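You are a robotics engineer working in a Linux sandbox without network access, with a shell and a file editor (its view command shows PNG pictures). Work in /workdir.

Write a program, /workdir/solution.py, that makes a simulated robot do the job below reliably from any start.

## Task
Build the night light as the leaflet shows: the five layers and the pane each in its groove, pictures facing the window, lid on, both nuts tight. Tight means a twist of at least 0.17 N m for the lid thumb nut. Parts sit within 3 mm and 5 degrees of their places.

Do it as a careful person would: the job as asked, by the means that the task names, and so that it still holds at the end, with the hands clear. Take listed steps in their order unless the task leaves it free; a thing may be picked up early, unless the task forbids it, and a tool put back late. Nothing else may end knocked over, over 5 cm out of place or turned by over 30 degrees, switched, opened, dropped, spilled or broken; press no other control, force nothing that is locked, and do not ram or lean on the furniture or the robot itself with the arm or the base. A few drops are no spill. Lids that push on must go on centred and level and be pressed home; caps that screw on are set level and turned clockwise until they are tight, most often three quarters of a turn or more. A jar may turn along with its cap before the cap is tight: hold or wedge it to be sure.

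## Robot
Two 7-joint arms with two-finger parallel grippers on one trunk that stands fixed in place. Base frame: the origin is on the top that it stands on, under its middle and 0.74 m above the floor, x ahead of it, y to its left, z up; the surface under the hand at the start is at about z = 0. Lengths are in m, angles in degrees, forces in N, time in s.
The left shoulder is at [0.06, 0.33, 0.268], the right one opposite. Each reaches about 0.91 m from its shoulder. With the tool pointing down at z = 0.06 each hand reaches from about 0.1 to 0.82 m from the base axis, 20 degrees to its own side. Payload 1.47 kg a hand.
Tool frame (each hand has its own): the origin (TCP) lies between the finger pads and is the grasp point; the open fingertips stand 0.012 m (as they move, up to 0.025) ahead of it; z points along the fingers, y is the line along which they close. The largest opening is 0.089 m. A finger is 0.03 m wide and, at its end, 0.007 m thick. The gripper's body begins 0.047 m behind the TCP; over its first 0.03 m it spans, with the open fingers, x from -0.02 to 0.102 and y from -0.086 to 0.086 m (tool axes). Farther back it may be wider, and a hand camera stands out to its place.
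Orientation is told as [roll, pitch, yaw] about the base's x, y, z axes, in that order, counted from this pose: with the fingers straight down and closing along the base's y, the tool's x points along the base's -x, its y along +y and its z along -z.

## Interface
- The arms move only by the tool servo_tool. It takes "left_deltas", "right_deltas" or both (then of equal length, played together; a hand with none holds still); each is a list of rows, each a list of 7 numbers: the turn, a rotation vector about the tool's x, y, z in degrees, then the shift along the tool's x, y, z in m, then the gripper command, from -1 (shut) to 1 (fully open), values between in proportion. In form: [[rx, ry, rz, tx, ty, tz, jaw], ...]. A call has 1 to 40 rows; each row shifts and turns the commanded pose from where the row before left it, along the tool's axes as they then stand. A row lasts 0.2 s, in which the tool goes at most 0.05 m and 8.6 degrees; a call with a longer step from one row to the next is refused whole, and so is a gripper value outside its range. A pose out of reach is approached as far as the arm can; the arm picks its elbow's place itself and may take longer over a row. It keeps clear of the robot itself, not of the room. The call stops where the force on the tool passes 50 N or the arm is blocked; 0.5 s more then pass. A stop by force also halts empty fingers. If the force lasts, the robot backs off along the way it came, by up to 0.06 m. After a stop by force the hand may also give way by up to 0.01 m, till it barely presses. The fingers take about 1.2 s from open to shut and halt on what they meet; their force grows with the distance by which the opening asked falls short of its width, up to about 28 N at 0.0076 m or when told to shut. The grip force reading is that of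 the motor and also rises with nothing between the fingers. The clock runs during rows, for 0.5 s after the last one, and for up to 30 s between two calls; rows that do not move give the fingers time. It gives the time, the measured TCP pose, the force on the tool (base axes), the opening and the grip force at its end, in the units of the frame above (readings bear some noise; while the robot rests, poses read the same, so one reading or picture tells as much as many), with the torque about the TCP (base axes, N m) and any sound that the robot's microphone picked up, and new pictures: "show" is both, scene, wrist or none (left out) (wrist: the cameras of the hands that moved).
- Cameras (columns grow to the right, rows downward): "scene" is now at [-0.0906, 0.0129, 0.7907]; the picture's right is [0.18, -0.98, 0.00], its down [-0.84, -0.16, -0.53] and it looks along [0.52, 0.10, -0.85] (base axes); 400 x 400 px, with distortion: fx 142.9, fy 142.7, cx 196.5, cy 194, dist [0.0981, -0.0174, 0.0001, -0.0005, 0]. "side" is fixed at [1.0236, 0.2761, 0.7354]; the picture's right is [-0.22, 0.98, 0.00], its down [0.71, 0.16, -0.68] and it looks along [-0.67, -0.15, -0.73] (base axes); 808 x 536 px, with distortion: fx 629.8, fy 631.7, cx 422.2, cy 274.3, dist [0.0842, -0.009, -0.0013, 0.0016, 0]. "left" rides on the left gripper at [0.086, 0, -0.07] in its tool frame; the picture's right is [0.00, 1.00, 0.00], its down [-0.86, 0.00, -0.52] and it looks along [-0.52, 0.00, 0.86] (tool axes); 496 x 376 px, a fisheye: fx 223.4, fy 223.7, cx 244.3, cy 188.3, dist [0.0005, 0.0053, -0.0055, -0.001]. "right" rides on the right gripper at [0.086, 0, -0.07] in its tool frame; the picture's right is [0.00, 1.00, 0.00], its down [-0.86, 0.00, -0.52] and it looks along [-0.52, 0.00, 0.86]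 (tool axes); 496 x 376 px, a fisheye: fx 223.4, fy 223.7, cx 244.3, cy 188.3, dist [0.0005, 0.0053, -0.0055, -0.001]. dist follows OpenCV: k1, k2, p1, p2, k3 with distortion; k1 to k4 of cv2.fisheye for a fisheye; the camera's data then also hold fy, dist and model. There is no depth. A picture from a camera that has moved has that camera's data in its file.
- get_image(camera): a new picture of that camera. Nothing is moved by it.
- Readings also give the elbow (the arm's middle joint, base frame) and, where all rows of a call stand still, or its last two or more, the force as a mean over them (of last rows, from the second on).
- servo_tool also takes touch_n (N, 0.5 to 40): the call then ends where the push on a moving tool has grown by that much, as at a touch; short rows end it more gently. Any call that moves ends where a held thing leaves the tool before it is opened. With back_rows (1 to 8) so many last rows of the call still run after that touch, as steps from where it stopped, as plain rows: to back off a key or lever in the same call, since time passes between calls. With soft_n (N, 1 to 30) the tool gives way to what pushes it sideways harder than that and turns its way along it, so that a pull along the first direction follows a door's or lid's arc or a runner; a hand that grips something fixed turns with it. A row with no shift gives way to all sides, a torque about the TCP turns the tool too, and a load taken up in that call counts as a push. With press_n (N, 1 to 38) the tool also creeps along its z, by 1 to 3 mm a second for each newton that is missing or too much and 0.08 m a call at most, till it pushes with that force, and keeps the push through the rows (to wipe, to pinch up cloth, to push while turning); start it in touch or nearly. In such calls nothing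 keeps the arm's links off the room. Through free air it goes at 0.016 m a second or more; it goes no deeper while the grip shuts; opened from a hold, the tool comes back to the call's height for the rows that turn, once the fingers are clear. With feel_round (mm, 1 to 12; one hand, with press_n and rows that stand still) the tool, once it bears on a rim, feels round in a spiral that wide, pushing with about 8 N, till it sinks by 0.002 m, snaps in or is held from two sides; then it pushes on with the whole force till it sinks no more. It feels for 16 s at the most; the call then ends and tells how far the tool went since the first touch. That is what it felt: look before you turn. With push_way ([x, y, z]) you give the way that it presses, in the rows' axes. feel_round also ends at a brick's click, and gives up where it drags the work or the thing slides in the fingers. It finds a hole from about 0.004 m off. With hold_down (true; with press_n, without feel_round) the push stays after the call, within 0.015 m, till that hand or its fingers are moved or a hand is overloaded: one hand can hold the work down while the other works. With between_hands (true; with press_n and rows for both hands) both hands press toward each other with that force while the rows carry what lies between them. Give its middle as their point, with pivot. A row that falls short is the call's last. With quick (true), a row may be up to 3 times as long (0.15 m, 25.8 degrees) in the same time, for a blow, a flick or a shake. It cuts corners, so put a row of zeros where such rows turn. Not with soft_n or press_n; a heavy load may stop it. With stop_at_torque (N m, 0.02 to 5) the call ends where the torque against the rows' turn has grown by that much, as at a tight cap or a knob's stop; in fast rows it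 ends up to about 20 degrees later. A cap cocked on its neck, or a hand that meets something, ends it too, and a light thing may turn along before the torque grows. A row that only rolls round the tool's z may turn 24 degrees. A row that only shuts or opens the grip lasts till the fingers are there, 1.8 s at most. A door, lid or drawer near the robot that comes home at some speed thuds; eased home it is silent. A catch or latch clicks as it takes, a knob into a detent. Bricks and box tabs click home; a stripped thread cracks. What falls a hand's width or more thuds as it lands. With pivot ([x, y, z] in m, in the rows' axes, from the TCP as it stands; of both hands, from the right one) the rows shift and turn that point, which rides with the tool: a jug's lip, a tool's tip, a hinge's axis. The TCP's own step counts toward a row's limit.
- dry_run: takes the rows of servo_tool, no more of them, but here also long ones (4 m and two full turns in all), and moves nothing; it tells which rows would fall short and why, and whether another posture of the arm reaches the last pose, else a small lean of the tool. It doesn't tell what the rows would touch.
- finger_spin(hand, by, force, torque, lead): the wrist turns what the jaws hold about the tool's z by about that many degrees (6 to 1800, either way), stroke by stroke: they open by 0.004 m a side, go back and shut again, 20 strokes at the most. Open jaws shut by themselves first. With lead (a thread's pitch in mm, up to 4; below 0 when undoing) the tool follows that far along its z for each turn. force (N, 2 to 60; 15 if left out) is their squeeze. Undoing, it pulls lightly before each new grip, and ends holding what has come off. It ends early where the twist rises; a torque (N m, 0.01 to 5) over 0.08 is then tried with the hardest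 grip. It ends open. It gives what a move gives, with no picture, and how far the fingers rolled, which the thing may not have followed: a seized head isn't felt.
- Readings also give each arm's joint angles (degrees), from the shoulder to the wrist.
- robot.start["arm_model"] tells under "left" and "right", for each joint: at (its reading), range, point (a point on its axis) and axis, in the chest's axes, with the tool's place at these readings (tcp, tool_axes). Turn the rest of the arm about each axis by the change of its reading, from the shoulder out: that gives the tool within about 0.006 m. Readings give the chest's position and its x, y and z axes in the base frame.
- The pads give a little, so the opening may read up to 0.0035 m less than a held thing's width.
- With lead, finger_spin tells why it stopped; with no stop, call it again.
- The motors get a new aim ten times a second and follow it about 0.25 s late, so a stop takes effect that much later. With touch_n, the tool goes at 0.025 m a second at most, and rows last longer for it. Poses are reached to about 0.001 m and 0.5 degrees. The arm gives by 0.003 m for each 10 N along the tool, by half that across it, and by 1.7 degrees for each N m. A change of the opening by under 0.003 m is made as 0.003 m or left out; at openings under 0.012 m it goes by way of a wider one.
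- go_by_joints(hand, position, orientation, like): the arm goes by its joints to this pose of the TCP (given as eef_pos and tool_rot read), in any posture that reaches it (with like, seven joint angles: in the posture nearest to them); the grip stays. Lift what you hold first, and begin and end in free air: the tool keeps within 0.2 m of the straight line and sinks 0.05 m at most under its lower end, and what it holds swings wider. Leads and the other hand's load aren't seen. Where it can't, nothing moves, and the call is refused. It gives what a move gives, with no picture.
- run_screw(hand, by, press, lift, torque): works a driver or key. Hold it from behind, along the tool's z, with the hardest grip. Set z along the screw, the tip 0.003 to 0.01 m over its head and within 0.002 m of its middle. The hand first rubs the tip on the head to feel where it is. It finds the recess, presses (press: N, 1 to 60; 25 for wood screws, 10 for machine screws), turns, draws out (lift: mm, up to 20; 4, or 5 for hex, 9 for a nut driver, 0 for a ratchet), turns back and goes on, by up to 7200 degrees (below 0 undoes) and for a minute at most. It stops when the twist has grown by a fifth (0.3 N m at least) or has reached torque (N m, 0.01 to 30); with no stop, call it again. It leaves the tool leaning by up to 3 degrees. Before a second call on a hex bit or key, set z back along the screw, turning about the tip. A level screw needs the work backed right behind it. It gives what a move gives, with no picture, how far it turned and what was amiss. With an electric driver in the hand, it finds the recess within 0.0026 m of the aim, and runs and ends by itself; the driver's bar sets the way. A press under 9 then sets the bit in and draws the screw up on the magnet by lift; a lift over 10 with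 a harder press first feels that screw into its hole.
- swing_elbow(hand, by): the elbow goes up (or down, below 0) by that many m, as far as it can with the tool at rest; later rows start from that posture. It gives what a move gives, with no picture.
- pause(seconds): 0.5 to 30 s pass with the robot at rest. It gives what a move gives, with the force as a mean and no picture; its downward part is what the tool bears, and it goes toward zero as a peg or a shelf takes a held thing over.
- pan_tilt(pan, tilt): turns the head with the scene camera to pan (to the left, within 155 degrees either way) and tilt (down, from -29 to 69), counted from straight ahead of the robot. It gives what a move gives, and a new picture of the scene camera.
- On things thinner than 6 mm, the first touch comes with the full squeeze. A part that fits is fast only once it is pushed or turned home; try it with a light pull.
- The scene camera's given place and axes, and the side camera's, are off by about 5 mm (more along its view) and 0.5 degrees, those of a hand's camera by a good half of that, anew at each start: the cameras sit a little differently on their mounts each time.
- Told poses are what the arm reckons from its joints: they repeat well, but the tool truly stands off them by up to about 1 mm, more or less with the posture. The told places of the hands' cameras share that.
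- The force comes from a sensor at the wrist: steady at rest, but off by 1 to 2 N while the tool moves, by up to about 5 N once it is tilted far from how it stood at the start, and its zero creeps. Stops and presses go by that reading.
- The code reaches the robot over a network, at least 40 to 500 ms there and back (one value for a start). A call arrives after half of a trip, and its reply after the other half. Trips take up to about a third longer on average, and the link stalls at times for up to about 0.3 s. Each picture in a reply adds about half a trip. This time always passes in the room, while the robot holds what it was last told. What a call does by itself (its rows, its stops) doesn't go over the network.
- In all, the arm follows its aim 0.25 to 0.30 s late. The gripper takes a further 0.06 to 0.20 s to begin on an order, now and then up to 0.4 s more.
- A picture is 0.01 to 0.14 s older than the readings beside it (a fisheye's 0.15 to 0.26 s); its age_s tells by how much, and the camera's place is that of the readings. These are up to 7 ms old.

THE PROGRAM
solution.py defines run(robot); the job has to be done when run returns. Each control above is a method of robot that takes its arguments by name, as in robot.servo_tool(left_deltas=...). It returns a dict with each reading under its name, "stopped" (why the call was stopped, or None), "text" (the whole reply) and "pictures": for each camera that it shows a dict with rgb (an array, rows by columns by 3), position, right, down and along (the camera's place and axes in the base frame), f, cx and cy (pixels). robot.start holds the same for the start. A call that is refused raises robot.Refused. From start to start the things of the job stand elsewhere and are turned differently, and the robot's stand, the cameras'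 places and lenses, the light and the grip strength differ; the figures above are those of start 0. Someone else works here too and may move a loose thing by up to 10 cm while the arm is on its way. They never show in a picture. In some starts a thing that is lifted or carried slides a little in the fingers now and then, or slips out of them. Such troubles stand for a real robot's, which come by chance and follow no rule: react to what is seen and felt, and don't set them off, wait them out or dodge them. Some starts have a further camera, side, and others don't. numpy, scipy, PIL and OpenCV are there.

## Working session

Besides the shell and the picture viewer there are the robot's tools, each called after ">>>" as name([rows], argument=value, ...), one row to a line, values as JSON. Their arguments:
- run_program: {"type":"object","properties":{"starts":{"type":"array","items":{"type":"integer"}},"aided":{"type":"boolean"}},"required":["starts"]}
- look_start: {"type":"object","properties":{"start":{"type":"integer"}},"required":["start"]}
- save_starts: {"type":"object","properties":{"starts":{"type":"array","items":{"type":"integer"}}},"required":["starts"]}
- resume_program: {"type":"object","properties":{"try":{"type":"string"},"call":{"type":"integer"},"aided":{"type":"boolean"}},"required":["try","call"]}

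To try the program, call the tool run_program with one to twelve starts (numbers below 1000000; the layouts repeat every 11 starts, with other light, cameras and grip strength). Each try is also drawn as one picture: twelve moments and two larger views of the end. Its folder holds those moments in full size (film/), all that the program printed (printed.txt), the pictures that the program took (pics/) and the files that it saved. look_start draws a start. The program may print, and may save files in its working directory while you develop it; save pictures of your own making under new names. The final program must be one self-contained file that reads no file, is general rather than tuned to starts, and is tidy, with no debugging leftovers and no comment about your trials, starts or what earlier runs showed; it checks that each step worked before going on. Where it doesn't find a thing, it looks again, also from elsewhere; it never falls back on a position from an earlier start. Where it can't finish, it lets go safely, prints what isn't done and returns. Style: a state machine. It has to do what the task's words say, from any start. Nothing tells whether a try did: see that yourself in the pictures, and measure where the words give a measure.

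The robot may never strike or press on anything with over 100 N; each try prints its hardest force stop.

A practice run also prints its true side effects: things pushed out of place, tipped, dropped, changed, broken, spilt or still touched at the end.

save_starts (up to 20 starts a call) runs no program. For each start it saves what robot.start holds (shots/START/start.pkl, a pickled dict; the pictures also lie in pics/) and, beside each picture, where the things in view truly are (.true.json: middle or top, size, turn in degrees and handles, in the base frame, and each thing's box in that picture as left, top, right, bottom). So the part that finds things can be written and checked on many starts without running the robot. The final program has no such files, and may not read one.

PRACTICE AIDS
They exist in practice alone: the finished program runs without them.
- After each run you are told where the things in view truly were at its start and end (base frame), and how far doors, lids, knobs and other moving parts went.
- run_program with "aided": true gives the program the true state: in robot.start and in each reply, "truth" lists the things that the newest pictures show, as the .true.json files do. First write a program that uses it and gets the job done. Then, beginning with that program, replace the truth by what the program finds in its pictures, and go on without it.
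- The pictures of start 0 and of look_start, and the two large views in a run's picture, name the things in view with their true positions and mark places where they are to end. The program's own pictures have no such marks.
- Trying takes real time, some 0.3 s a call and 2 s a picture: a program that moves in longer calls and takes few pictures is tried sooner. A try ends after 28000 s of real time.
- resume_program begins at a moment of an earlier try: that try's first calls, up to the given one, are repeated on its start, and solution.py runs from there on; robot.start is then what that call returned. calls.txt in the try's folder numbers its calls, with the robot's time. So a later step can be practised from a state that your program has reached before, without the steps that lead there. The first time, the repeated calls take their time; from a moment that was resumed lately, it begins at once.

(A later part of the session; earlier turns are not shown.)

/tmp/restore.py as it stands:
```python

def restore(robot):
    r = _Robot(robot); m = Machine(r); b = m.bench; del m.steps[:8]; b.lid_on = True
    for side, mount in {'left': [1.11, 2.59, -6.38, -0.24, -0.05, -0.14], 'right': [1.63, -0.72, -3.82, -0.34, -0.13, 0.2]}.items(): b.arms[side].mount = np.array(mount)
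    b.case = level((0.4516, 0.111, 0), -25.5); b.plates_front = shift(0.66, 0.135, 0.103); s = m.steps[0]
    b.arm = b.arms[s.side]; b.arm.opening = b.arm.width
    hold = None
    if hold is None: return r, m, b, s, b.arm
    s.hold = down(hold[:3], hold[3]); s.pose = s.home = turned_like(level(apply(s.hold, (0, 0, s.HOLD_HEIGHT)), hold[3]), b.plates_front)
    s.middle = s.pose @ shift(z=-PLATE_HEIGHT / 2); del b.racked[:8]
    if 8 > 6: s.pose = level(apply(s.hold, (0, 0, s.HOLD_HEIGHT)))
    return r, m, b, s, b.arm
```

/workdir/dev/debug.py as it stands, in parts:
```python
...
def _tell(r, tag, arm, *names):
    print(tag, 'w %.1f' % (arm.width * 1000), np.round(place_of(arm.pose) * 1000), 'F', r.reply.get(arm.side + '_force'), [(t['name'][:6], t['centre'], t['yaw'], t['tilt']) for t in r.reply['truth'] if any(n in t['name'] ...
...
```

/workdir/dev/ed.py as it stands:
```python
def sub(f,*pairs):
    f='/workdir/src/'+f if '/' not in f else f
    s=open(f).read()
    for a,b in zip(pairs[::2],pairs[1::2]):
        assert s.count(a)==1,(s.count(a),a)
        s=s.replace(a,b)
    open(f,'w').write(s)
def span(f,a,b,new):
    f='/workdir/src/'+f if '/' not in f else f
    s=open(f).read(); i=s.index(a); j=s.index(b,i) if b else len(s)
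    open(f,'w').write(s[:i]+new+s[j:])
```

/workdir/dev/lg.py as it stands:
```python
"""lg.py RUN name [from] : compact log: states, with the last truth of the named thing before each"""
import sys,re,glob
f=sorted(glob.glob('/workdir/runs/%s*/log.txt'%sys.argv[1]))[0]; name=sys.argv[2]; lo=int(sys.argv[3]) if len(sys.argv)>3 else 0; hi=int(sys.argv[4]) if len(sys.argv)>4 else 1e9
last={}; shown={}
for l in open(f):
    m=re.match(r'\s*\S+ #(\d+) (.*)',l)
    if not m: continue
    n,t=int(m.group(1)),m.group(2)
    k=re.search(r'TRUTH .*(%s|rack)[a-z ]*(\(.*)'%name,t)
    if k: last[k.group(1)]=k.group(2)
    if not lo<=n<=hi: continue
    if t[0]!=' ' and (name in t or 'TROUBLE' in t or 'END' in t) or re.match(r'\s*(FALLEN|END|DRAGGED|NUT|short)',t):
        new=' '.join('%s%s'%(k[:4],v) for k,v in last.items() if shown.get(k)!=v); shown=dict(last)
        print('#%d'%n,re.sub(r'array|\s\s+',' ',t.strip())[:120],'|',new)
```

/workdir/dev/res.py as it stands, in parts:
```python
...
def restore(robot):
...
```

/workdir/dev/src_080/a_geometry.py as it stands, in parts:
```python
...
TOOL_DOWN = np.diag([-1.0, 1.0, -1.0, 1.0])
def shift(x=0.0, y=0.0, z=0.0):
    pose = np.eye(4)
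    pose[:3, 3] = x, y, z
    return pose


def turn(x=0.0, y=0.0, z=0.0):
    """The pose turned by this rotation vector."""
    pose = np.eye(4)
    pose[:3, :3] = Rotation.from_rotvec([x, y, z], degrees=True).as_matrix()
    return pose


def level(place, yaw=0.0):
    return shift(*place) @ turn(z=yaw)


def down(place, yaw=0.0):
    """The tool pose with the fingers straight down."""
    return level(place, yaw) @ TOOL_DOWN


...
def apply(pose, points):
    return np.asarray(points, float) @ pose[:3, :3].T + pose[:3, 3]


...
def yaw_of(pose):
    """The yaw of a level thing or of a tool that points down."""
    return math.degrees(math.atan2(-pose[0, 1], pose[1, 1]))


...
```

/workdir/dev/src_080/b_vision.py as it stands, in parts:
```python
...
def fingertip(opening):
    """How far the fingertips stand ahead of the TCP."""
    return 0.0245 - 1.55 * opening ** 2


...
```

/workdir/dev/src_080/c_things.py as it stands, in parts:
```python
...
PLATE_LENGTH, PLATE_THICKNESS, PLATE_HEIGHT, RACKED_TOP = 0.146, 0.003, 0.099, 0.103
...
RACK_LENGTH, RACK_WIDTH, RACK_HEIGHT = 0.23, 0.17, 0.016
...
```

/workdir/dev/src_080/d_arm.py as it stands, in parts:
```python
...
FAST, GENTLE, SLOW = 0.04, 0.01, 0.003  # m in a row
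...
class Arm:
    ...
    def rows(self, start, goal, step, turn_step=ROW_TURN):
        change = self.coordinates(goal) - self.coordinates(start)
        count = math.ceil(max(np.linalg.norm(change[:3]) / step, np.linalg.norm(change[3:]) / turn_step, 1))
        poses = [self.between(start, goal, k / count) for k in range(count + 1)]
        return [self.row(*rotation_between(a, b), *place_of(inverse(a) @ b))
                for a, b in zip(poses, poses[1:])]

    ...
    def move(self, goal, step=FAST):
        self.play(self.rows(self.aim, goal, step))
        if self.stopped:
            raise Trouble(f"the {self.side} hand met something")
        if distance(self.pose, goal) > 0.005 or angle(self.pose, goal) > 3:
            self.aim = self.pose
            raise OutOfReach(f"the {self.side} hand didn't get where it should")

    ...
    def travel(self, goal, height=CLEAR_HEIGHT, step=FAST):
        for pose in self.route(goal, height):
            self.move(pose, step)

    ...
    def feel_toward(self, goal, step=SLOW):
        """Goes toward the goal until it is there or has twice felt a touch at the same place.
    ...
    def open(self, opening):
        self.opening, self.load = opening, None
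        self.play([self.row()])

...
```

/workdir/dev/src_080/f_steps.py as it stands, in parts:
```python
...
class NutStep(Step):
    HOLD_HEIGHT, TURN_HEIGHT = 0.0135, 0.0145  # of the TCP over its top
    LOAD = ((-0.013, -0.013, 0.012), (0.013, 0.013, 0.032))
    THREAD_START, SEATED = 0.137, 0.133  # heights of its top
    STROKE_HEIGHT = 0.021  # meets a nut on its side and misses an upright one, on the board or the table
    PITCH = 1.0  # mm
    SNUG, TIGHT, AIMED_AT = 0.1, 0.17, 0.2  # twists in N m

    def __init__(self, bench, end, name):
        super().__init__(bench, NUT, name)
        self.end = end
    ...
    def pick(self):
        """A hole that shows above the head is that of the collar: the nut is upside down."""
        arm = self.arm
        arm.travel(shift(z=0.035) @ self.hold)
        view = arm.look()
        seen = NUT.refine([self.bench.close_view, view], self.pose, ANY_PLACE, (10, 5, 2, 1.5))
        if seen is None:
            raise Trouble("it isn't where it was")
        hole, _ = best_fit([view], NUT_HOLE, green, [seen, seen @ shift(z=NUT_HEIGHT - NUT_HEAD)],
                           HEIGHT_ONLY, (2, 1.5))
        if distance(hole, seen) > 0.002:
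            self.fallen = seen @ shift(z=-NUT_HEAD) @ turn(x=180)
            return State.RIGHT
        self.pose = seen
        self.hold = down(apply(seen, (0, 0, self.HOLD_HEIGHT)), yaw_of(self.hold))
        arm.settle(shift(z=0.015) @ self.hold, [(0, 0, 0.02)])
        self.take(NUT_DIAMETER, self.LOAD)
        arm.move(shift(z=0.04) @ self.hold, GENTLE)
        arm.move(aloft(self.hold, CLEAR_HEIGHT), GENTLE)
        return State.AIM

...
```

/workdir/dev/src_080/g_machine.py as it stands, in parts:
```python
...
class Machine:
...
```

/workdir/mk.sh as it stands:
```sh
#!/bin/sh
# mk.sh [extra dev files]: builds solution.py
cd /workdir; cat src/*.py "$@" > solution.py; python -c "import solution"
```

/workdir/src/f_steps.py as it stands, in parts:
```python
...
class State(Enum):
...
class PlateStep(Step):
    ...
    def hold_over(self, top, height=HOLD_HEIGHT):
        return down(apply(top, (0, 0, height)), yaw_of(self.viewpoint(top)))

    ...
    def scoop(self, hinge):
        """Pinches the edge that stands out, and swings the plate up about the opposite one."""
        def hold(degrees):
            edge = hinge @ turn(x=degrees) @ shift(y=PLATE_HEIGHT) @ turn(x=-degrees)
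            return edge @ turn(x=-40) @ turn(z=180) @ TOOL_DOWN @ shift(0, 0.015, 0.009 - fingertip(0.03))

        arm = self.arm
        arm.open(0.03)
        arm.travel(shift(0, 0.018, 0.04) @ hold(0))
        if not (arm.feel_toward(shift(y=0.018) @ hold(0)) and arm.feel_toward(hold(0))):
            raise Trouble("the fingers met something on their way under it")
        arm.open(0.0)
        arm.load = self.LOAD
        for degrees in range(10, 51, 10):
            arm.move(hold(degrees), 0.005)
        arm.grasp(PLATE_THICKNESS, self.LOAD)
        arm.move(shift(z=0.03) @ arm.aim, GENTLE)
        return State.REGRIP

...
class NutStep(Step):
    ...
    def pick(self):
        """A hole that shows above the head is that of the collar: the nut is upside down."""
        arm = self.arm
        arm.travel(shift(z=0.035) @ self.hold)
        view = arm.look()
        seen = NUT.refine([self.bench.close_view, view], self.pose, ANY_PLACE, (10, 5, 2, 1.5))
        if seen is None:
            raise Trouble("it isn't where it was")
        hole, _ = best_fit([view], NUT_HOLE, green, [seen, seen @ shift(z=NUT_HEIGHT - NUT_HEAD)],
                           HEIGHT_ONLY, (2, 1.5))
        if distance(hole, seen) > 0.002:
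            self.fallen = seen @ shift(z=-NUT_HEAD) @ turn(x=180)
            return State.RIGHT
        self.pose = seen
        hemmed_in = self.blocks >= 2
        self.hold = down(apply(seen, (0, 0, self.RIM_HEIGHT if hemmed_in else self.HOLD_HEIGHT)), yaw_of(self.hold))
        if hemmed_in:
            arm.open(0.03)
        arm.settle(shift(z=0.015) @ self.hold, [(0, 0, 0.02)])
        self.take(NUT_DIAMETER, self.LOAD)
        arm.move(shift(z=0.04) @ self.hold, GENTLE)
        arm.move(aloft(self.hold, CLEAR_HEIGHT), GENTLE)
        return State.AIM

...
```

```bash
cd /workdir; grep -n "RIM_HEIGHT" src/f_steps.py; grep -vE "fit |look|    turn" runs/081_start152/log.txt | cut -c1-200 | sed -n 1,90p
```

```text
465:    HOLD_HEIGHT, TURN_HEIGHT, RIM_HEIGHT = 0.0135, 0.0145, 0.0215  # of the TCP over its top
562:        self.hold = down(apply(seen, (0, 0, self.RIM_HEIGHT if hemmed_in else self.HOLD_HEIGHT)), yaw_of(self.hold))
   0.0 #0       TRUTH night light case (0.451, 0.11, 0.066) 154.0 0
   0.0 #0       TRUTH sky layer (0.435, 0.076, 0.062) 154.0 0
   0.0 #0       TRUTH mountain layer (0.441, 0.09, 0.062) 154.0 0
   0.0 #0       TRUTH forest layer (0.448, 0.103, 0.062) 155.0 0
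   0.0 #0       TRUTH cottage layer (0.454, 0.117, 0.062) 155.0 0
   0.0 #0       TRUTH meadow layer (0.461, 0.131, 0.062) 154.0 0
   0.0 #0       TRUTH night light pane (0.468, 0.144, 0.062) 155.0 0
   0.0 #0       TRUTH lamp lid (0.452, 0.111, 0.126) -26.0 0
   0.0 #0       TRUTH nut (0.524, 0.075, 0.127) 0
   0.0 #0       TRUTH nut (0.126, 0.182, 0.012) 0
   0.0 #0       TRUTH lamp lid board (0.189, 0.152, 0.008) 173.0 0
   0.0 #0       TRUTH night light leaflet (0.307, -0.126, 0.133) 178.0 0
   0.0 #0 second nut FIND
 685.1 #1     jaws 0.05 0.0505 T -0.01
 687.1 #3       TRUTH nut (0.126, 0.182, 0.013) 0
 690.5 #4       TRUTH layer rack (0.67, 0.115, 0.008) 180.0 0
 705.4 #17 second nut PICK
 712.3 #22     settled [-0.  -0.4] [126.2 181.2  47.4] y0.1 r[0. 0.]
 713.9 #23     stop [0.1264, 0.1815, 0.0389] [-0.1, 0.0, 0.0] F [0.6, 0.3, 0.6] [-0.12, 0.06, -0.01] w 0.0508 J7 -77.2 stopped in row 3 (right hand): the force on the tool changed by as much as was as
 715.2 #24     stop [0.1262, 0.1818, 0.0389] [-0.1, 0.0, 0.1] F [0.6, 0.1, 0.5] [-0.12, 0.06, 0.0] w 0.0508 J7 -77.2 stopped in row 2 (right hand): the force on the tool changed by as much as was aske
 715.2 #24     felt False [126.2 181.8  38.9] y0.1 r[-0.  -0.1] goal z 32.4
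 715.2 #24 TROUBLE the fingers met something on their way down -> FIND
 715.2 #24 second nut FIND
 716.2 #25     jaws 0.05 0.0505 T -0.01
 751.3 #69 second nut PICK
 771.7 #81     settled [ 0.2 -0.4] [126.3 181.1  48.4] y-90.2 r[0.1 0. ]
 772.7 #82     short [0.1264, 0.1811, 0.0475] [0.0, 0.1, -90.2] [87.2, 23.8, -4.8, 118.0, 3.2, 38.1, -9.4] 
 772.7 #82     felt False [126.4 181.1  47.5] y-90.2 r[0.1 0. ] goal z 32.3
 772.7 #82 TROUBLE the fingers met something on their way down -> FIND
 772.7 #82 second nut FIND
 776.0 #84   parked [500.  420.2 419.9] y180.0 r[0.2 0. ] [19.7, -3.5, -29.8, 88.7, -1.7, 94.2, -10.2] [0.0951, 0.3448, 0.5631]
 781.8 #86   parked [ 419.9 -330.4  420.2] y-90.1 r[0.3 0.1] [-20.6, -21.1, 15.2, 105.3, 5.7, 95.0, -95.7] [0.0099, -0.2972, 0.56]
 786.3 #88     jaws 0.05 0.0505 T -0.02
 791.3 #96 second nut PICK
 798.2 #101     jaws 0.03 0.0304 T -0.01
 805.3 #105     settled [-0.2 -0.1] [125.8 181.2  54.9] y-135.2 r[ 0.  -0.1]
 807.1 #106     stop [0.1257, 0.1812, 0.0409] [-0.1, 0.0, -135.2] F [0.6, 0.7, 0.6] [-0.12, 0.12, -0.02] w 0.0304 J7 61.1 stopped in row 3 (right hand): the force on the tool changed by as much as was
 808.1 #107     felt True [125.6 181.2  40.9] y-134.6 r[0. 0.] goal z 40.0
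 809.7 #108       TRUTH nut (0.127, 0.182, 0.012) 0
 809.7 #108       TRUTH lamp lid board (0.189, 0.153, 0.008) 172.0 0
 809.7 #108     jaws 0.0 0.0245 T -0.01
 809.7 #108     grip [-0.98  0.   22.73] [ -0.   0. -45.]
 811.5 #109       TRUTH nut (0.126, 0.182, 0.051) 0
 811.5 #109       TRUTH lamp lid board (0.189, 0.152, 0.008) 172.0 0
 814.6 #110 second nut AIM
 829.0 #118     settled [ 0.2 -0.1] [377.1 145.9 172.7] y-24.9 r[-0.2  0.2]
 829.0 #118 second nut PLACE
 831.1 #119     stop [0.3768, 0.1455, 0.1657] [0.2, -0.2, -25.4] F [0.8, 0.4, -0.6] [-0.08, 0.12, -0.01] w 0.0245 J7 -75.5 stopped in row 7 (right hand): the force on the tool changed by as much as wa
 831.1 #119       TRUTH night light case (0.451, 0.11, 0.066) 155.0 0
 831.1 #119       TRUTH lamp lid (0.452, 0.111, 0.126) -25.0 0
 831.1 #119       TRUTH nut (0.524, 0.076, 0.127) 0
 831.1 #119       TRUTH nut (0.377, 0.146, 0.137) 1
 832.9 #120     stop [0.3774, 0.1458, 0.1593] [-0.2, 0.2, -25.5] F [0.8, -0.1, -0.3] [-0.13, 0.14, -0.02] w 0.0239 J7 -75.5 stopped in row 5 (right hand): the force on the tool changed by as much as w
 832.9 #120       TRUTH night light case (0.451, 0.111, 0.066) 154.0 0
 832.9 #120       TRUTH lamp lid (0.451, 0.111, 0.126) -26.0 0
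 832.9 #120       TRUTH nut (0.378, 0.146, 0.13) 0
 834.2 #121     stop [0.3774, 0.1458, 0.1593] [-0.2, 0.2, -25.4] F [0.9, 0.8, 0.1] [-0.2, 0.14, 0.0] w 0.0239 J7 -75.5 stopped in row 2 (right hand): the force on the tool changed by as much as was as
 834.2 #121     felt False [377.4 145.8 159.3] y-25.4 r[ 0.2 -0.2] goal z 156.0
 835.6 #122     jaws 0.034 0.0341 T -0.01
 835.6 #122 second nut RUN_DOWN
 837.0 #123     felt True [378.1 146.3 150.8] y-25.4 r[-0.2 -0. ] goal z 151.5
 890.8 #124     stop [0.3776, 0.1465, 0.15] [0.5, 0.6, 154.2] F [0.7, 0.7, -0.2] [-0.1, 0.14, -0.01] w 0.0363 J7 87.1 fingers rolled: 900.0 | strokes: 6
 890.8 #124       yaws [('case', 154.0), (' nut', -143.0), (' nut', -3.0)]
 890.8 #124       TRUTH lamp lid (0.451, 0.112, 0.126) -26.0 0
 890.8 #124       TRUTH nut (0.378, 0.146, 0.128) 0
 936.5 #125     stop [0.3775, 0.1465, 0.1493] [1.1, 0.3, -143.2] F [0.5, 0.8, -0.3] [-0.12, 0.1, -0.01] w 0.0357 J7 27.3 fingers rolled: 517.0 | strokes: 5 | stopped: the twist at the wrist rose to th
 936.5 #125       yaws [('case', 154.0), (' nut', -143.0), (' nut', -177.0)]
 936.5 #125       TRUTH nut (0.378, 0.146, 0.127) 0
 936.5 #125 second nut TIGHTEN
 938.9 #127     jaws 0.0 0.0245 T -0.08
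 943.9 #131       TRUTH nut (0.524, 0.076, 0.126) 0
 944.9 #132       TRUTH lamp lid (0.452, 0.112, 0.126) -26.0 0
 944.9 #132       TRUTH nut (0.378, 0.147, 0.127) 0
 946.9 #134       TRUTH lamp lid (0.451, 0.111, 0.126) -26.0 0
 947.9 #135       TRUTH lamp lid (0.452, 0.111, 0.126) -26.0 0
 947.9 #135       TRUTH nut (0.379, 0.147, 0.127) 0
 947.9 #135 second nut CHECK
 950.1 #136       TRUTH lamp lid (0.451, 0.112, 0.126) -26.0 0
 950.1 #136     jaws 0.04 0.0403 T -0.01
 960.3 #143 second nut NEXT
 960.3 #143  FINISH
 965.1 #145   parked [ 420.  -330.7  420.3] y-90.2 r[0.  0.2] [-20.8, -21.2, 15.4, 105.4, 5.6, 94.9, -95.7] [0.01, -0.296, 0.5601]
 965.1 #145 END cpu 3
```

```bash
cd /workdir && grep -E "#(24[5-9]|25[0-2]|35[3-9]|36[0-6]|22[7-9]|23[0-4]) " runs/080_start151/log.txt | grep -v "fit " | cut -c1-260
```

```text
 361.9 #227   look 41 left [603.2  92.9 197.6] y-179.6 r[-0.3 -0.2]
 361.9 #227   FALLEN (array([651.6, 168. ,  17.2]), 'tilt 90 head 4 top', array([655., 119.,  17.]))
 361.9 #227 meadow layer RIGHT
 361.9 #227   END [645.8 222.7  16. ] y4.0 r[0. 0.] neighbour -1.000
 373.6 #228     jaws 0.0 0.0 T 0.01
 382.2 #231     stop [0.6534, 0.1377, 0.0434] [-0.2, 0.2, -85.7] F [-0.1, -0.5, 0.4] [0.1, -0.02, 0.02] w 0.0 J7 90.9 stopped in row 14 (left hand): the force on the tool changed by as much as was asked; the commanded pose now lies on the row's line, as far al
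 383.5 #232     stop [0.6536, 0.1375, 0.0434] [-0.2, 0.2, -85.7] F [-0.2, -0.4, 0.2] [0.08, -0.06, 0.02] w 0.0 J7 90.9 stopped in row 2 (left hand): the force on the tool changed by as much as was asked; the commanded pose now lies on the row's line, as far al
 383.5 #232     felt False [653.6 137.5  43.4] y-85.7 r[ 0.2 -0.2] goal z 37.8
 389.1 #234   DRAGGED [653.7 137.4  17.3] y4.0 r[0. 0.] -0.002 0.030
 389.1 #234 meadow layer FIND
 402.8 #245   look 44 left [600.6 119.  198.1] y179.8 r[ 0.1 -0.2]
 402.8 #245   FALLEN (array([649.6, 190.2,  17.3]), 'tilt 90 head 4 top', array([653., 141.,  17.]))
 402.8 #245 meadow layer RIGHT
 402.8 #245   END [645.7 222.6  16. ] y4.1 r[0. 0.] neighbour -1.000
 414.6 #246     jaws 0.03 0.03 T 0.01
 421.8 #249     felt True [646.4 255.5  35.4] y-176.7 r[ 0.  40.1] goal z 36.4
 424.0 #250     felt True [645.9 237.3  35.1] y-176.7 r[ 0.  40.1] goal z 36.4
 426.4 #251     stop [0.6469, 0.2386, 0.037] [40.1, 0.0, -176.7] F [-0.9, -0.1, 1.3] [-0.04, -0.11, 0.07] w 0.0 J7 -40.7 stopped in row 1 (left hand): the held thing left the tool; the commanded pose is now the measured one
 426.4 #251     jaws 0.0 0.0 T 0.07
 427.9 #252 TROUBLE it slipped out of the fingers -> FIND
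 427.9 #252 meadow layer FIND
 636.6 #353   look 62 left [600.8 120.  197.3] y-179.9 r[ 0.  -0.1]
 636.6 #353   FALLEN (array([649.4, 191.2,  17.4]), 'tilt 90 head 3 top', array([652., 142.,  18.]))
 636.6 #353 meadow layer RIGHT
 636.6 #353   END [645.7 222.6  16. ] y4.1 r[0. 0.] neighbour -1.000
 648.6 #354     jaws 0.03 0.03 T 0.01
 655.7 #357     felt True [646.1 258.9  34.6] y-177.0 r[-0.4 39.9] goal z 36.4
 657.9 #358     felt True [646.1 240.3  34.4] y-177.0 r[-0.4 39.9] goal z 36.4
 659.5 #359     jaws 0.0 0.0104 T 0.09
 668.4 #365     jaws 0.0 0.0028 T 0.08
 669.8 #366 meadow layer REGRIP
```

```bash
cd /workdir && cat > dev/e40.py <<'E'

def run(robot):
    r, m, b, s, arm = restore(robot)
    s = PlateStep(b, 4)
    hinge = level((0.6496, 0.1902, RACK_HEIGHT), 3.5) @ shift(y=-PLATE_HEIGHT / 2)
    TILT, DEPTH = 40, 0.009
    def hold(degrees):
        edge = hinge @ turn(x=degrees) @ shift(y=PLATE_HEIGHT) @ turn(x=-degrees)
        return edge @ turn(x=-TILT) @ turn(z=180) @ TOOL_DOWN @ shift(0, 0.015, DEPTH - fingertip(0.03))
    arm.open(0.03)
    arm.travel(shift(0, 0.018, 0.04) @ hold(0))
    print(arm.feel_toward(shift(y=0.018) @ hold(0)), arm.feel_toward(hold(0)))
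    _tell(r, 'under', arm, 'meadow', 'rack')
    for w in (0.026, 0.022, 0.018, 0.0145, 0.011, 0.0):
        arm.open(w); _tell(r, 'w%g' % w, arm, 'meadow', 'rack')
E
python dev/res.py 080_start151 245 dev/e40.py
```

```text
5 {'left': [1.88, -2.3, -4.67, -0.16, 0.22, 0.19]} (0.44630000000000003, 0.15519999999999998, 13.1) None
```

>>> resume_program(try="080_start151", call=245, aided=true)

```text
start 151: the program ran to its end; ended at 423 s after 11 calls; force stops 0; side effects: light meadow is still touched; picture: runs/082_start151/film.png
truly, at the start (base frame, m): night light case middle [0.446, 0.155, 0.066], turned -167.0 degrees; sky layer middle [0.652, 0.13, 0.054], turned -176.0 degrees; mountain layer middle [0.661, 0.017, 0.054], turned -176.0 degrees; forest layer middle [0.646, 0.206, 0.054], turned -176.0 degrees; cottage layer middle [0.658, 0.055, 0.054], turned -176.0 degrees; meadow layer middle [0.649, 0.168, 0.054], turned -176.0 degrees; night light pane middle [0.655, 0.093, 0.054], turned -176.0 degrees; lamp lid middle [0.192, 0.085, 0.03], turned 168.0 degrees; lid thumb nut middle [0.255, 0.184, 0.013], turned 78.0 degrees; lid thumb nut middle [0.177, 0.201, 0.013], turned 78.0 degrees; night light leaflet middle [0.381, -0.151, 0.133], turned -179.0 degrees; lamp lid board middle [0.202, 0.129, 0.008], turned 168.0 degrees
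truly, at the end (base frame, m): night light case middle [0.446, 0.155, 0.066], turned -167.0 degrees; sky layer middle [0.454, 0.119, 0.062], turned -167.0 degrees; mountain layer middle [0.451, 0.134, 0.062], turned -167.0 degrees; forest layer middle [0.448, 0.148, 0.062], turned -167.0 degrees; cottage layer middle [0.444, 0.163, 0.062], turned -167.0 degrees; meadow layer middle [0.651, 0.17, 0.018], turned -176.0 degrees; night light pane middle [0.437, 0.192, 0.062], turned -167.0 degrees; lamp lid middle [0.192, 0.085, 0.03], turned 168.0 degrees; lid thumb nut middle [0.255, 0.184, 0.013], turned 78.0 degrees; lid thumb nut middle [0.177, 0.201, 0.013], turned 78.0 degrees; layer rack middle [0.654, 0.108, 0.008], turned -176.0 degrees; night light leaflet middle [0.381, -0.151, 0.133], turned -179.0 degrees; yellow t-shirt middle [0.846, -0.152, 0.023], its own corners (two of the hem, then the upper outer ends) [[0.935, -0.133, 0.002], [0.865, -0.074, 0.015], [0.791, -0.065, 0.011], [0.881, -0.254, 0.001]], the middle of its top edge [0.739, -0.12, 0.014], 24% lying open
True True
under w 30.0 [646. 236.  37.] F [-0.5, 0.0, -0.3] [('meadow', [0.65, 0.188, 0.018], -176.0, 90), ('layer ', [0.654, 0.108, 0.008], -176.0, 0)]
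w0.026 w 26.0 [646. 236.  37.] F [-0.5, -0.1, -0.1] [('meadow', [0.65, 0.186, 0.018], -176.0, 90), ('layer ', [0.654, 0.108, 0.008], -176.0, 0)]
w0.022 w 22.0 [646. 236.  37.] F [-0.5, 0.0, -0.2] [('meadow', [0.65, 0.183, 0.018], -176.0, 90), ('layer ', [0.654, 0.108, 0.008], -176.0, 0)]
w0.018 w 18.0 [646. 236.  37.] F [-0.5, 0.1, -0.3] [('meadow', [0.65, 0.181, 0.018], -176.0, 90), ('layer ', [0.654, 0.108, 0.008], -176.0, 0)]
w0.0145 w 14.0 [646. 236.  37.] F [-0.7, 0.2, -0.2] [('meadow', [0.651, 0.178, 0.018], -176.0, 90), ('layer ', [0.654, 0.108, 0.008], -176.0, 0)]
w0.011 w 10.8 [646. 236.  37.] F [-0.8, 0.2, -0.4] [('meadow', [0.651, 0.176, 0.018], -176.0, 90), ('layer ', [0.654, 0.108, 0.008], -176.0, 0)]
w0 w 0.0 [646. 236.  37.] F [-0.6, 0.2, 0.0] [('meadow', [0.651, 0.17, 0.018], -176.0, 90), ('layer ', [0.654, 0.108, 0.008], -176.0, 0)]
```

```bash
cd /workdir && grep -n -A14 "def gripper_boxes" src/b_vision.py; cat > dev/e40.py <<'E'

def run(robot):
    r, m, b, s, arm = restore(robot)
    s = PlateStep(b, 4)
    hinge = level((0.6496, 0.1902, RACK_HEIGHT), 3.5) @ shift(y=-PLATE_HEIGHT / 2)
    DEPTH = 0.009
    def hold(degrees):
        edge = hinge @ turn(x=degrees) @ shift(y=PLATE_HEIGHT) @ turn(x=-degrees)
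        return edge @ turn(x=-TILT) @ turn(z=180) @ TOOL_DOWN @ shift(0, 0.015, DEPTH - fingertip(0.03))
    arm.open(0.03)
    TILT = 45
    arm.travel(shift(0, 0.018, 0.04) @ hold(0))
    for TILT in (45, 50, 55, 60, 65):
        print(TILT, r.dry_run(left_deltas=arm.rows(arm.aim, shift(0, 0.018, 0.0) @ hold(0), 0.1, 30))['text'][:200])
        arm.move(shift(0, 0.018, 0.05) @ hold(0), GENTLE)
        ok = arm.feel_toward(shift(y=0.018, z=-0.003) @ hold(0))
        print(TILT, ok, arm.height - hold(0)[2, 3], r.reply['left_joint angles'], r.reply['left_elbow'])
        arm.move(shift(0, 0.018, 0.05) @ hold(0), GENTLE)
        if not ok: break
E
python dev/res.py 080_start151 245 dev/e40.py
```

```text
53:def gripper_boxes(tool, opening):
54-    """Boxes that cover the gripper as its camera sees it."""
55-    half, tip = opening / 2, fingertip(opening) + 0.002
56-    boxes = [Box(tool, (-0.03, -0.1, -0.2), (0.03, 0.1, -0.045))]
57-    for side in (-1, 1):
58-        for depth, width, front in ((0.017, 0.009, tip), (0.009, 0.016, tip - 0.008),
59-                                    (0.017, 0.03, tip - 0.04), (0.017, 0.06, tip - 0.055)):
60-            low, high = sorted((side * (half - 0.001), side * (half + width)))
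61-            boxes.append(Box(tool, (-depth, low, -0.06), (depth, high, front)))
62-    return boxes
63-
64-
65-class View:
66-    """A picture of a hand camera, with the poses of the camera and the tool at that time."""
67-
5 {'left': [1.88, -2.3, -4.67, -0.16, 0.22, 0.19]} (0.44630000000000003, 0.15519999999999998, 13.1) None
```

>>> resume_program(try="080_start151", call=245, aided=true)

```text
start 151: the program ran to its end; ended at 450 s after 26 calls; force stops 0; side effects: none; picture: runs/083_start151/film.png
truly, at the start (base frame, m): night light case middle [0.446, 0.155, 0.066], turned -167.0 degrees; sky layer middle [0.652, 0.13, 0.054], turned -176.0 degrees; mountain layer middle [0.661, 0.017, 0.054], turned -176.0 degrees; forest layer middle [0.646, 0.206, 0.054], turned -176.0 degrees; cottage layer middle [0.658, 0.055, 0.054], turned -176.0 degrees; meadow layer middle [0.649, 0.168, 0.054], turned -176.0 degrees; night light pane middle [0.655, 0.093, 0.054], turned -176.0 degrees; lamp lid middle [0.192, 0.085, 0.03], turned 168.0 degrees; lid thumb nut middle [0.255, 0.184, 0.013], turned 78.0 degrees; lid thumb nut middle [0.177, 0.201, 0.013], turned 78.0 degrees; night light leaflet middle [0.381, -0.151, 0.133], turned -179.0 degrees; lamp lid board middle [0.202, 0.129, 0.008], turned 168.0 degrees
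truly, at the end (base frame, m): night light case middle [0.446, 0.155, 0.066], turned -167.0 degrees; sky layer middle [0.454, 0.119, 0.062], turned -167.0 degrees; mountain layer middle [0.451, 0.134, 0.062], turned -167.0 degrees; forest layer middle [0.448, 0.148, 0.062], turned -167.0 degrees; cottage layer middle [0.444, 0.163, 0.062], turned -167.0 degrees; meadow layer middle [0.65, 0.19, 0.018], turned -176.0 degrees; night light pane middle [0.437, 0.192, 0.062], turned -167.0 degrees; lamp lid middle [0.192, 0.085, 0.03], turned 168.0 degrees; lid thumb nut middle [0.255, 0.184, 0.013], turned 78.0 degrees; lid thumb nut middle [0.177, 0.201, 0.013], turned 78.0 degrees; layer rack middle [0.654, 0.108, 0.008], turned -176.0 degrees; night light leaflet middle [0.381, -0.151, 0.133], turned -179.0 degrees
45 every row is in reach
45 True -0.0038803428664344677 [9.5, 45.4, -21.4, 94.3, 67.5, 69.4, -44.6] [0.3028, 0.309, 0.4391]
50 every row is in reach
50 True -0.0038571858814133025 [6.2, 47.2, -20.0, 92.7, 70.1, 73.7, -47.1] [0.309, 0.321, 0.4308]
55 every row is in reach
55 True -0.0029775762990663784 [3.7, 49.0, -19.0, 91.4, 72.3, 77.4, -49.1] [0.3141, 0.3308, 0.4231]
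60 every row is in reach
60 True -0.0017428810567665792 [-0.1, 50.7, -16.3, 90.1, 73.6, 80.5, -50.8] [0.3189, 0.345, 0.415]
65 every row is in reach
65 False 0.004544352612597682 [-4.0, 52.3, -13.7, 88.3, 74.4, 84.2, -51.8] [0.322, 0.361, 0.407]
```

```bash
cd /workdir/dev && python - <<'E'
from ed import *
sub('f_steps.py','edge @ turn(x=-40) @','edge @ turn(x=-55) @','for degrees in range(10, 51, 10):','for degrees in range(7, 36, 7):',
'''        hemmed_in = self.blocks >= 2
        self.hold = down(apply(seen, (0, 0, self.RIM_HEIGHT if hemmed_in else self.HOLD_HEIGHT)), yaw_of(self.hold))
        if hemmed_in:
            arm.open(0.03)
''','''        self.hold = down(apply(seen, (0, 0, self.HOLD_HEIGHT)), yaw_of(self.hold))
        if self.blocks >= 2:  # it stands by a batten of the board, so only its upper rim is free
            self.hold = shift(z=0.008) @ self.hold
            arm.open(0.03)
''','''    HOLD_HEIGHT, TURN_HEIGHT, RIM_HEIGHT = 0.0135, 0.0145, 0.0215  # of the TCP over its top
''','''    HOLD_HEIGHT, TURN_HEIGHT = 0.0135, 0.0145  # of the TCP over its top
''')
E
cd .. && grep -n "meadow layer PICK" -A8 runs/080_start151/log.txt | grep felt | head -1; cat > dev/e41.py <<'E'

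def run(robot):
    r, m, b, s, arm = restore(robot)
    s = m.steps[0] = PlateStep(b, 4); b.racked = [s.thing]
    s.pose = level((0.649, 0.168, RACKED_TOP), 4); s.hold = s.hold_over(s.pose)
    s.middle = level((0.65, 0.19, 0.017), 4)
    nxt = Machine.next
    Machine.next = lambda mm: nxt(mm) and State.DONE
    m.run()
E
python dev/res.py 080_start151 245 dev/e41.py; grep -l "DRAGGED" runs/*/log.txt
```

```text
146- 245.8 #163     felt True [649.4 169.1 109.2] y-175.8 r[ 0.1 -0.1] goal z 110.0
5 {'left': [1.88, -2.3, -4.67, -0.16, 0.22, 0.19]} (0.44630000000000003, 0.15519999999999998, 13.1) None
runs/041_start103/log.txt
runs/042_start108/log.txt
runs/043_start104/log.txt
runs/044_start118/log.txt
runs/048_start108/log.txt
runs/077_start1001/log.txt
runs/077_start143/log.txt
runs/078_start127/log.txt
runs/080_start151/log.txt
```

>>> resume_program(try="080_start151", call=245, aided=true)

```text
start 151: the program ran to its end; ended at 597 s after 104 calls; force stops 0; side effects: none; picture: runs/084_start151/film.png
truly, at the start (base frame, m): night light case middle [0.446, 0.155, 0.066], turned -167.0 degrees; sky layer middle [0.652, 0.13, 0.054], turned -176.0 degrees; mountain layer middle [0.661, 0.017, 0.054], turned -176.0 degrees; forest layer middle [0.646, 0.206, 0.054], turned -176.0 degrees; cottage layer middle [0.658, 0.055, 0.054], turned -176.0 degrees; meadow layer middle [0.649, 0.168, 0.054], turned -176.0 degrees; night light pane middle [0.655, 0.093, 0.054], turned -176.0 degrees; lamp lid middle [0.192, 0.085, 0.03], turned 168.0 degrees; lid thumb nut middle [0.255, 0.184, 0.013], turned 78.0 degrees; lid thumb nut middle [0.177, 0.201, 0.013], turned 78.0 degrees; night light leaflet middle [0.381, -0.151, 0.133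], turned -179.0 degrees; lamp lid board middle [0.202, 0.129, 0.008], turned 168.0 degrees
truly, at the end (base frame, m): night light case middle [0.446, 0.155, 0.066], turned -167.0 degrees; sky layer middle [0.454, 0.119, 0.062], turned -167.0 degrees; mountain layer middle [0.451, 0.134, 0.062], turned -167.0 degrees; forest layer middle [0.448, 0.148, 0.062], turned -167.0 degrees; cottage layer middle [0.444, 0.163, 0.062], turned -167.0 degrees; meadow layer middle [0.44, 0.177, 0.062], turned -167.0 degrees; night light pane middle [0.437, 0.192, 0.062], turned -167.0 degrees; lamp lid middle [0.192, 0.085, 0.03], turned 168.0 degrees; lid thumb nut middle [0.255, 0.184, 0.013], turned 78.0 degrees; lid thumb nut middle [0.177, 0.201, 0.013], turned 78.0 degrees; lamp lid board middle [0.202, 0.129, 0.008], turned 168.0 degrees; layer rack middle [0.654, 0.108, 0.008], turned -176.0 degrees; night light leaflet middle [0.381, -0.151, 0.133], turned -179.0 degrees
```

```bash
cd /workdir && python dev/lg.py 084_start151 meadow | cut -c1-190; grep -E "jaws|stop" runs/084_start151/log.txt | cut -c1-150 | head -30; python dev/lg.py 077_start1001 "" | grep -E "TROUBLE|RIGHT|POSTP|REGRIP" | head -20;  python dev/lg.py 077_start143 "" | grep -E "TROUBLE|RIGHT|POSTP|REGRIP" | head -20
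```

```text
#0 meadow layer FIND | mead(0.65, 0.19, 0.018) -176.0 90 rack(0.654, 0.108, 0.008) -176.0 0
#10 FALLEN ( ([649.5, 190.2, 17.2]), 'tilt 90 head 4 top',  ([653., 141., 17.])) | 
#10 meadow layer RIGHT | 
#10 END [645.7 222.6 16. ] y4.0 r[0. 0.] neighbour -1.000 | 
#23 meadow layer REGRIP | mead(0.652, 0.171, 0.086) -176.0 125
#34 meadow layer FIND | mead(0.651, 0.167, 0.018) -176.0 90
#45 FALLEN ( ([650.8, 167.1, 17.2]), 'tilt 90 head 4 top',  ([647., 216., 17.])) | 
#45 meadow layer RIGHT | 
#45 END [646.1 222.7 16. ] y4.0 r[0. 0.] neighbour -1.000 | 
#52 DRAGGED [653.1 136.5 17. ] y4.0 r[0. 0.] -0.001 0.031 | mead(0.649, 0.193, 0.018) -175.0 90
#52 meadow layer FIND | 
#63 FALLEN ( ([649. , 193.1, 17.5]), 'tilt 89 head 4 top',  ([645., 242., 18.])) | 
#63 meadow layer RIGHT | 
#63 END [646.1 222.6 16. ] y4.0 r[0. 0.] neighbour -1.000 | 
#76 meadow layer REGRIP | mead(0.65, 0.176, 0.084) -176.0 55
#87 meadow layer AIM | mead(0.651, 0.158, 0.193) -176.0 0
#98 meadow layer PLACE | mead(0.442, 0.178, 0.172) -167.0 0
#100 meadow layer CHECK | mead(0.44, 0.177, 0.062) -167.0 0
#104 meadow layer NEXT | 
 404.1 #1     jaws 0.024 0.024 T 0.01
 426.2 #11     jaws 0.03 0.03 T 0.01
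 437.6 #16     jaws 0.0 0.0076 T 0.02
 445.6 #22     jaws 0.0 0.0028 T 0.08
 456.1 #27     stop [0.6464, 0.2135, 0.1303] [0.3, 0.1, -176.0] F [-0.6, -0.3, 0.4] [0.06, -0.1, 0.0] w 0.0028 J7 2.6 stopped in row 9 (left hand): th
 457.4 #28     stop [0.6465, 0.2133, 0.1303] [0.3, 0.1, -176.0] F [-0.6, -0.1, 0.3] [0.02, -0.14, 0.01] w 0.0028 J7 2.7 stopped in row 3 (left hand): 
 458.8 #29     jaws 0.02 0.02 T 0.01
 467.3 #35     jaws 0.024 0.024 T 0.0
 489.3 #46     jaws 0.0 0.0 T 0.01
 497.9 #49     stop [0.6526, 0.1372, 0.0434] [0.0, 0.4, -86.0] F [-1.5, 0.3, 2.4] [-0.02, -0.1, 0.01] w 0.0 J7 92.6 stopped in row 14 (left hand): the
 499.1 #50     stop [0.6527, 0.1373, 0.0433] [0.1, 0.2, -86.0] F [-0.9, 0.0, 0.1] [-0.01, -0.14, 0.01] w 0.0 J7 92.4 stopped in row 2 (left hand): the
 506.3 #53     jaws 0.024 0.024 T 0.0
 530.2 #64     jaws 0.03 0.03 T 0.01
 541.3 #69     jaws 0.0 0.008 T 0.11
 549.2 #75     jaws 0.0 0.0028 T 0.12
 559.6 #80     stop [0.6502, 0.1575, 0.1303] [-0.4, 0.3, -175.8] F [-1.4, 0.2, 0.7] [-0.04, -0.18, 0.01] w 0.0028 J7 10.2 stopped in row 10 (left hand
 561.0 #81     stop [0.6499, 0.1576, 0.1303] [-0.4, 0.3, -175.8] F [-1.0, 0.4, 0.7] [-0.04, -0.15, 0.02] w 0.0028 J7 10.2 stopped in row 3 (left hand)
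 562.5 #82     jaws 0.008 0.008 T 0.01
 565.3 #84     jaws 0.0 0.0028 T 0.01
 592.9 #100     jaws 0.008 0.008 T 0.02
#143 TROUBLE it slipped out of the fingers -> FIND | 
#184 TROUBLE it slipped out of the fingers -> FIND | 
#195 meadow layer RIGHT | 
#195 meadow layer POSTPONE | 
#233 meadow layer RIGHT | 
#251 meadow layer RIGHT | 
#269 meadow layer RIGHT | 
#282 meadow layer REGRIP | 
#304 meadow layer RIGHT | 
#322 meadow layer RIGHT | 
#335 meadow layer REGRIP | 
#111 TROUBLE it slipped out of the fingers -> FIND | 
#121 forest layer RIGHT | 
#139 forest layer RIGHT | 
#152 forest layer REGRIP | 
#398 TROUBLE it isn't where it was -> FIND | 
#419 TROUBLE it slipped out of the fingers -> FIND | 
```

```bash
cd /workdir && ./mk.sh dev/debug.py && df -h /workdir | tail -1 && du -sh runs
```

```text
/dev/vda        252G  7.0G   75G   9% /
5.2G	runs
```

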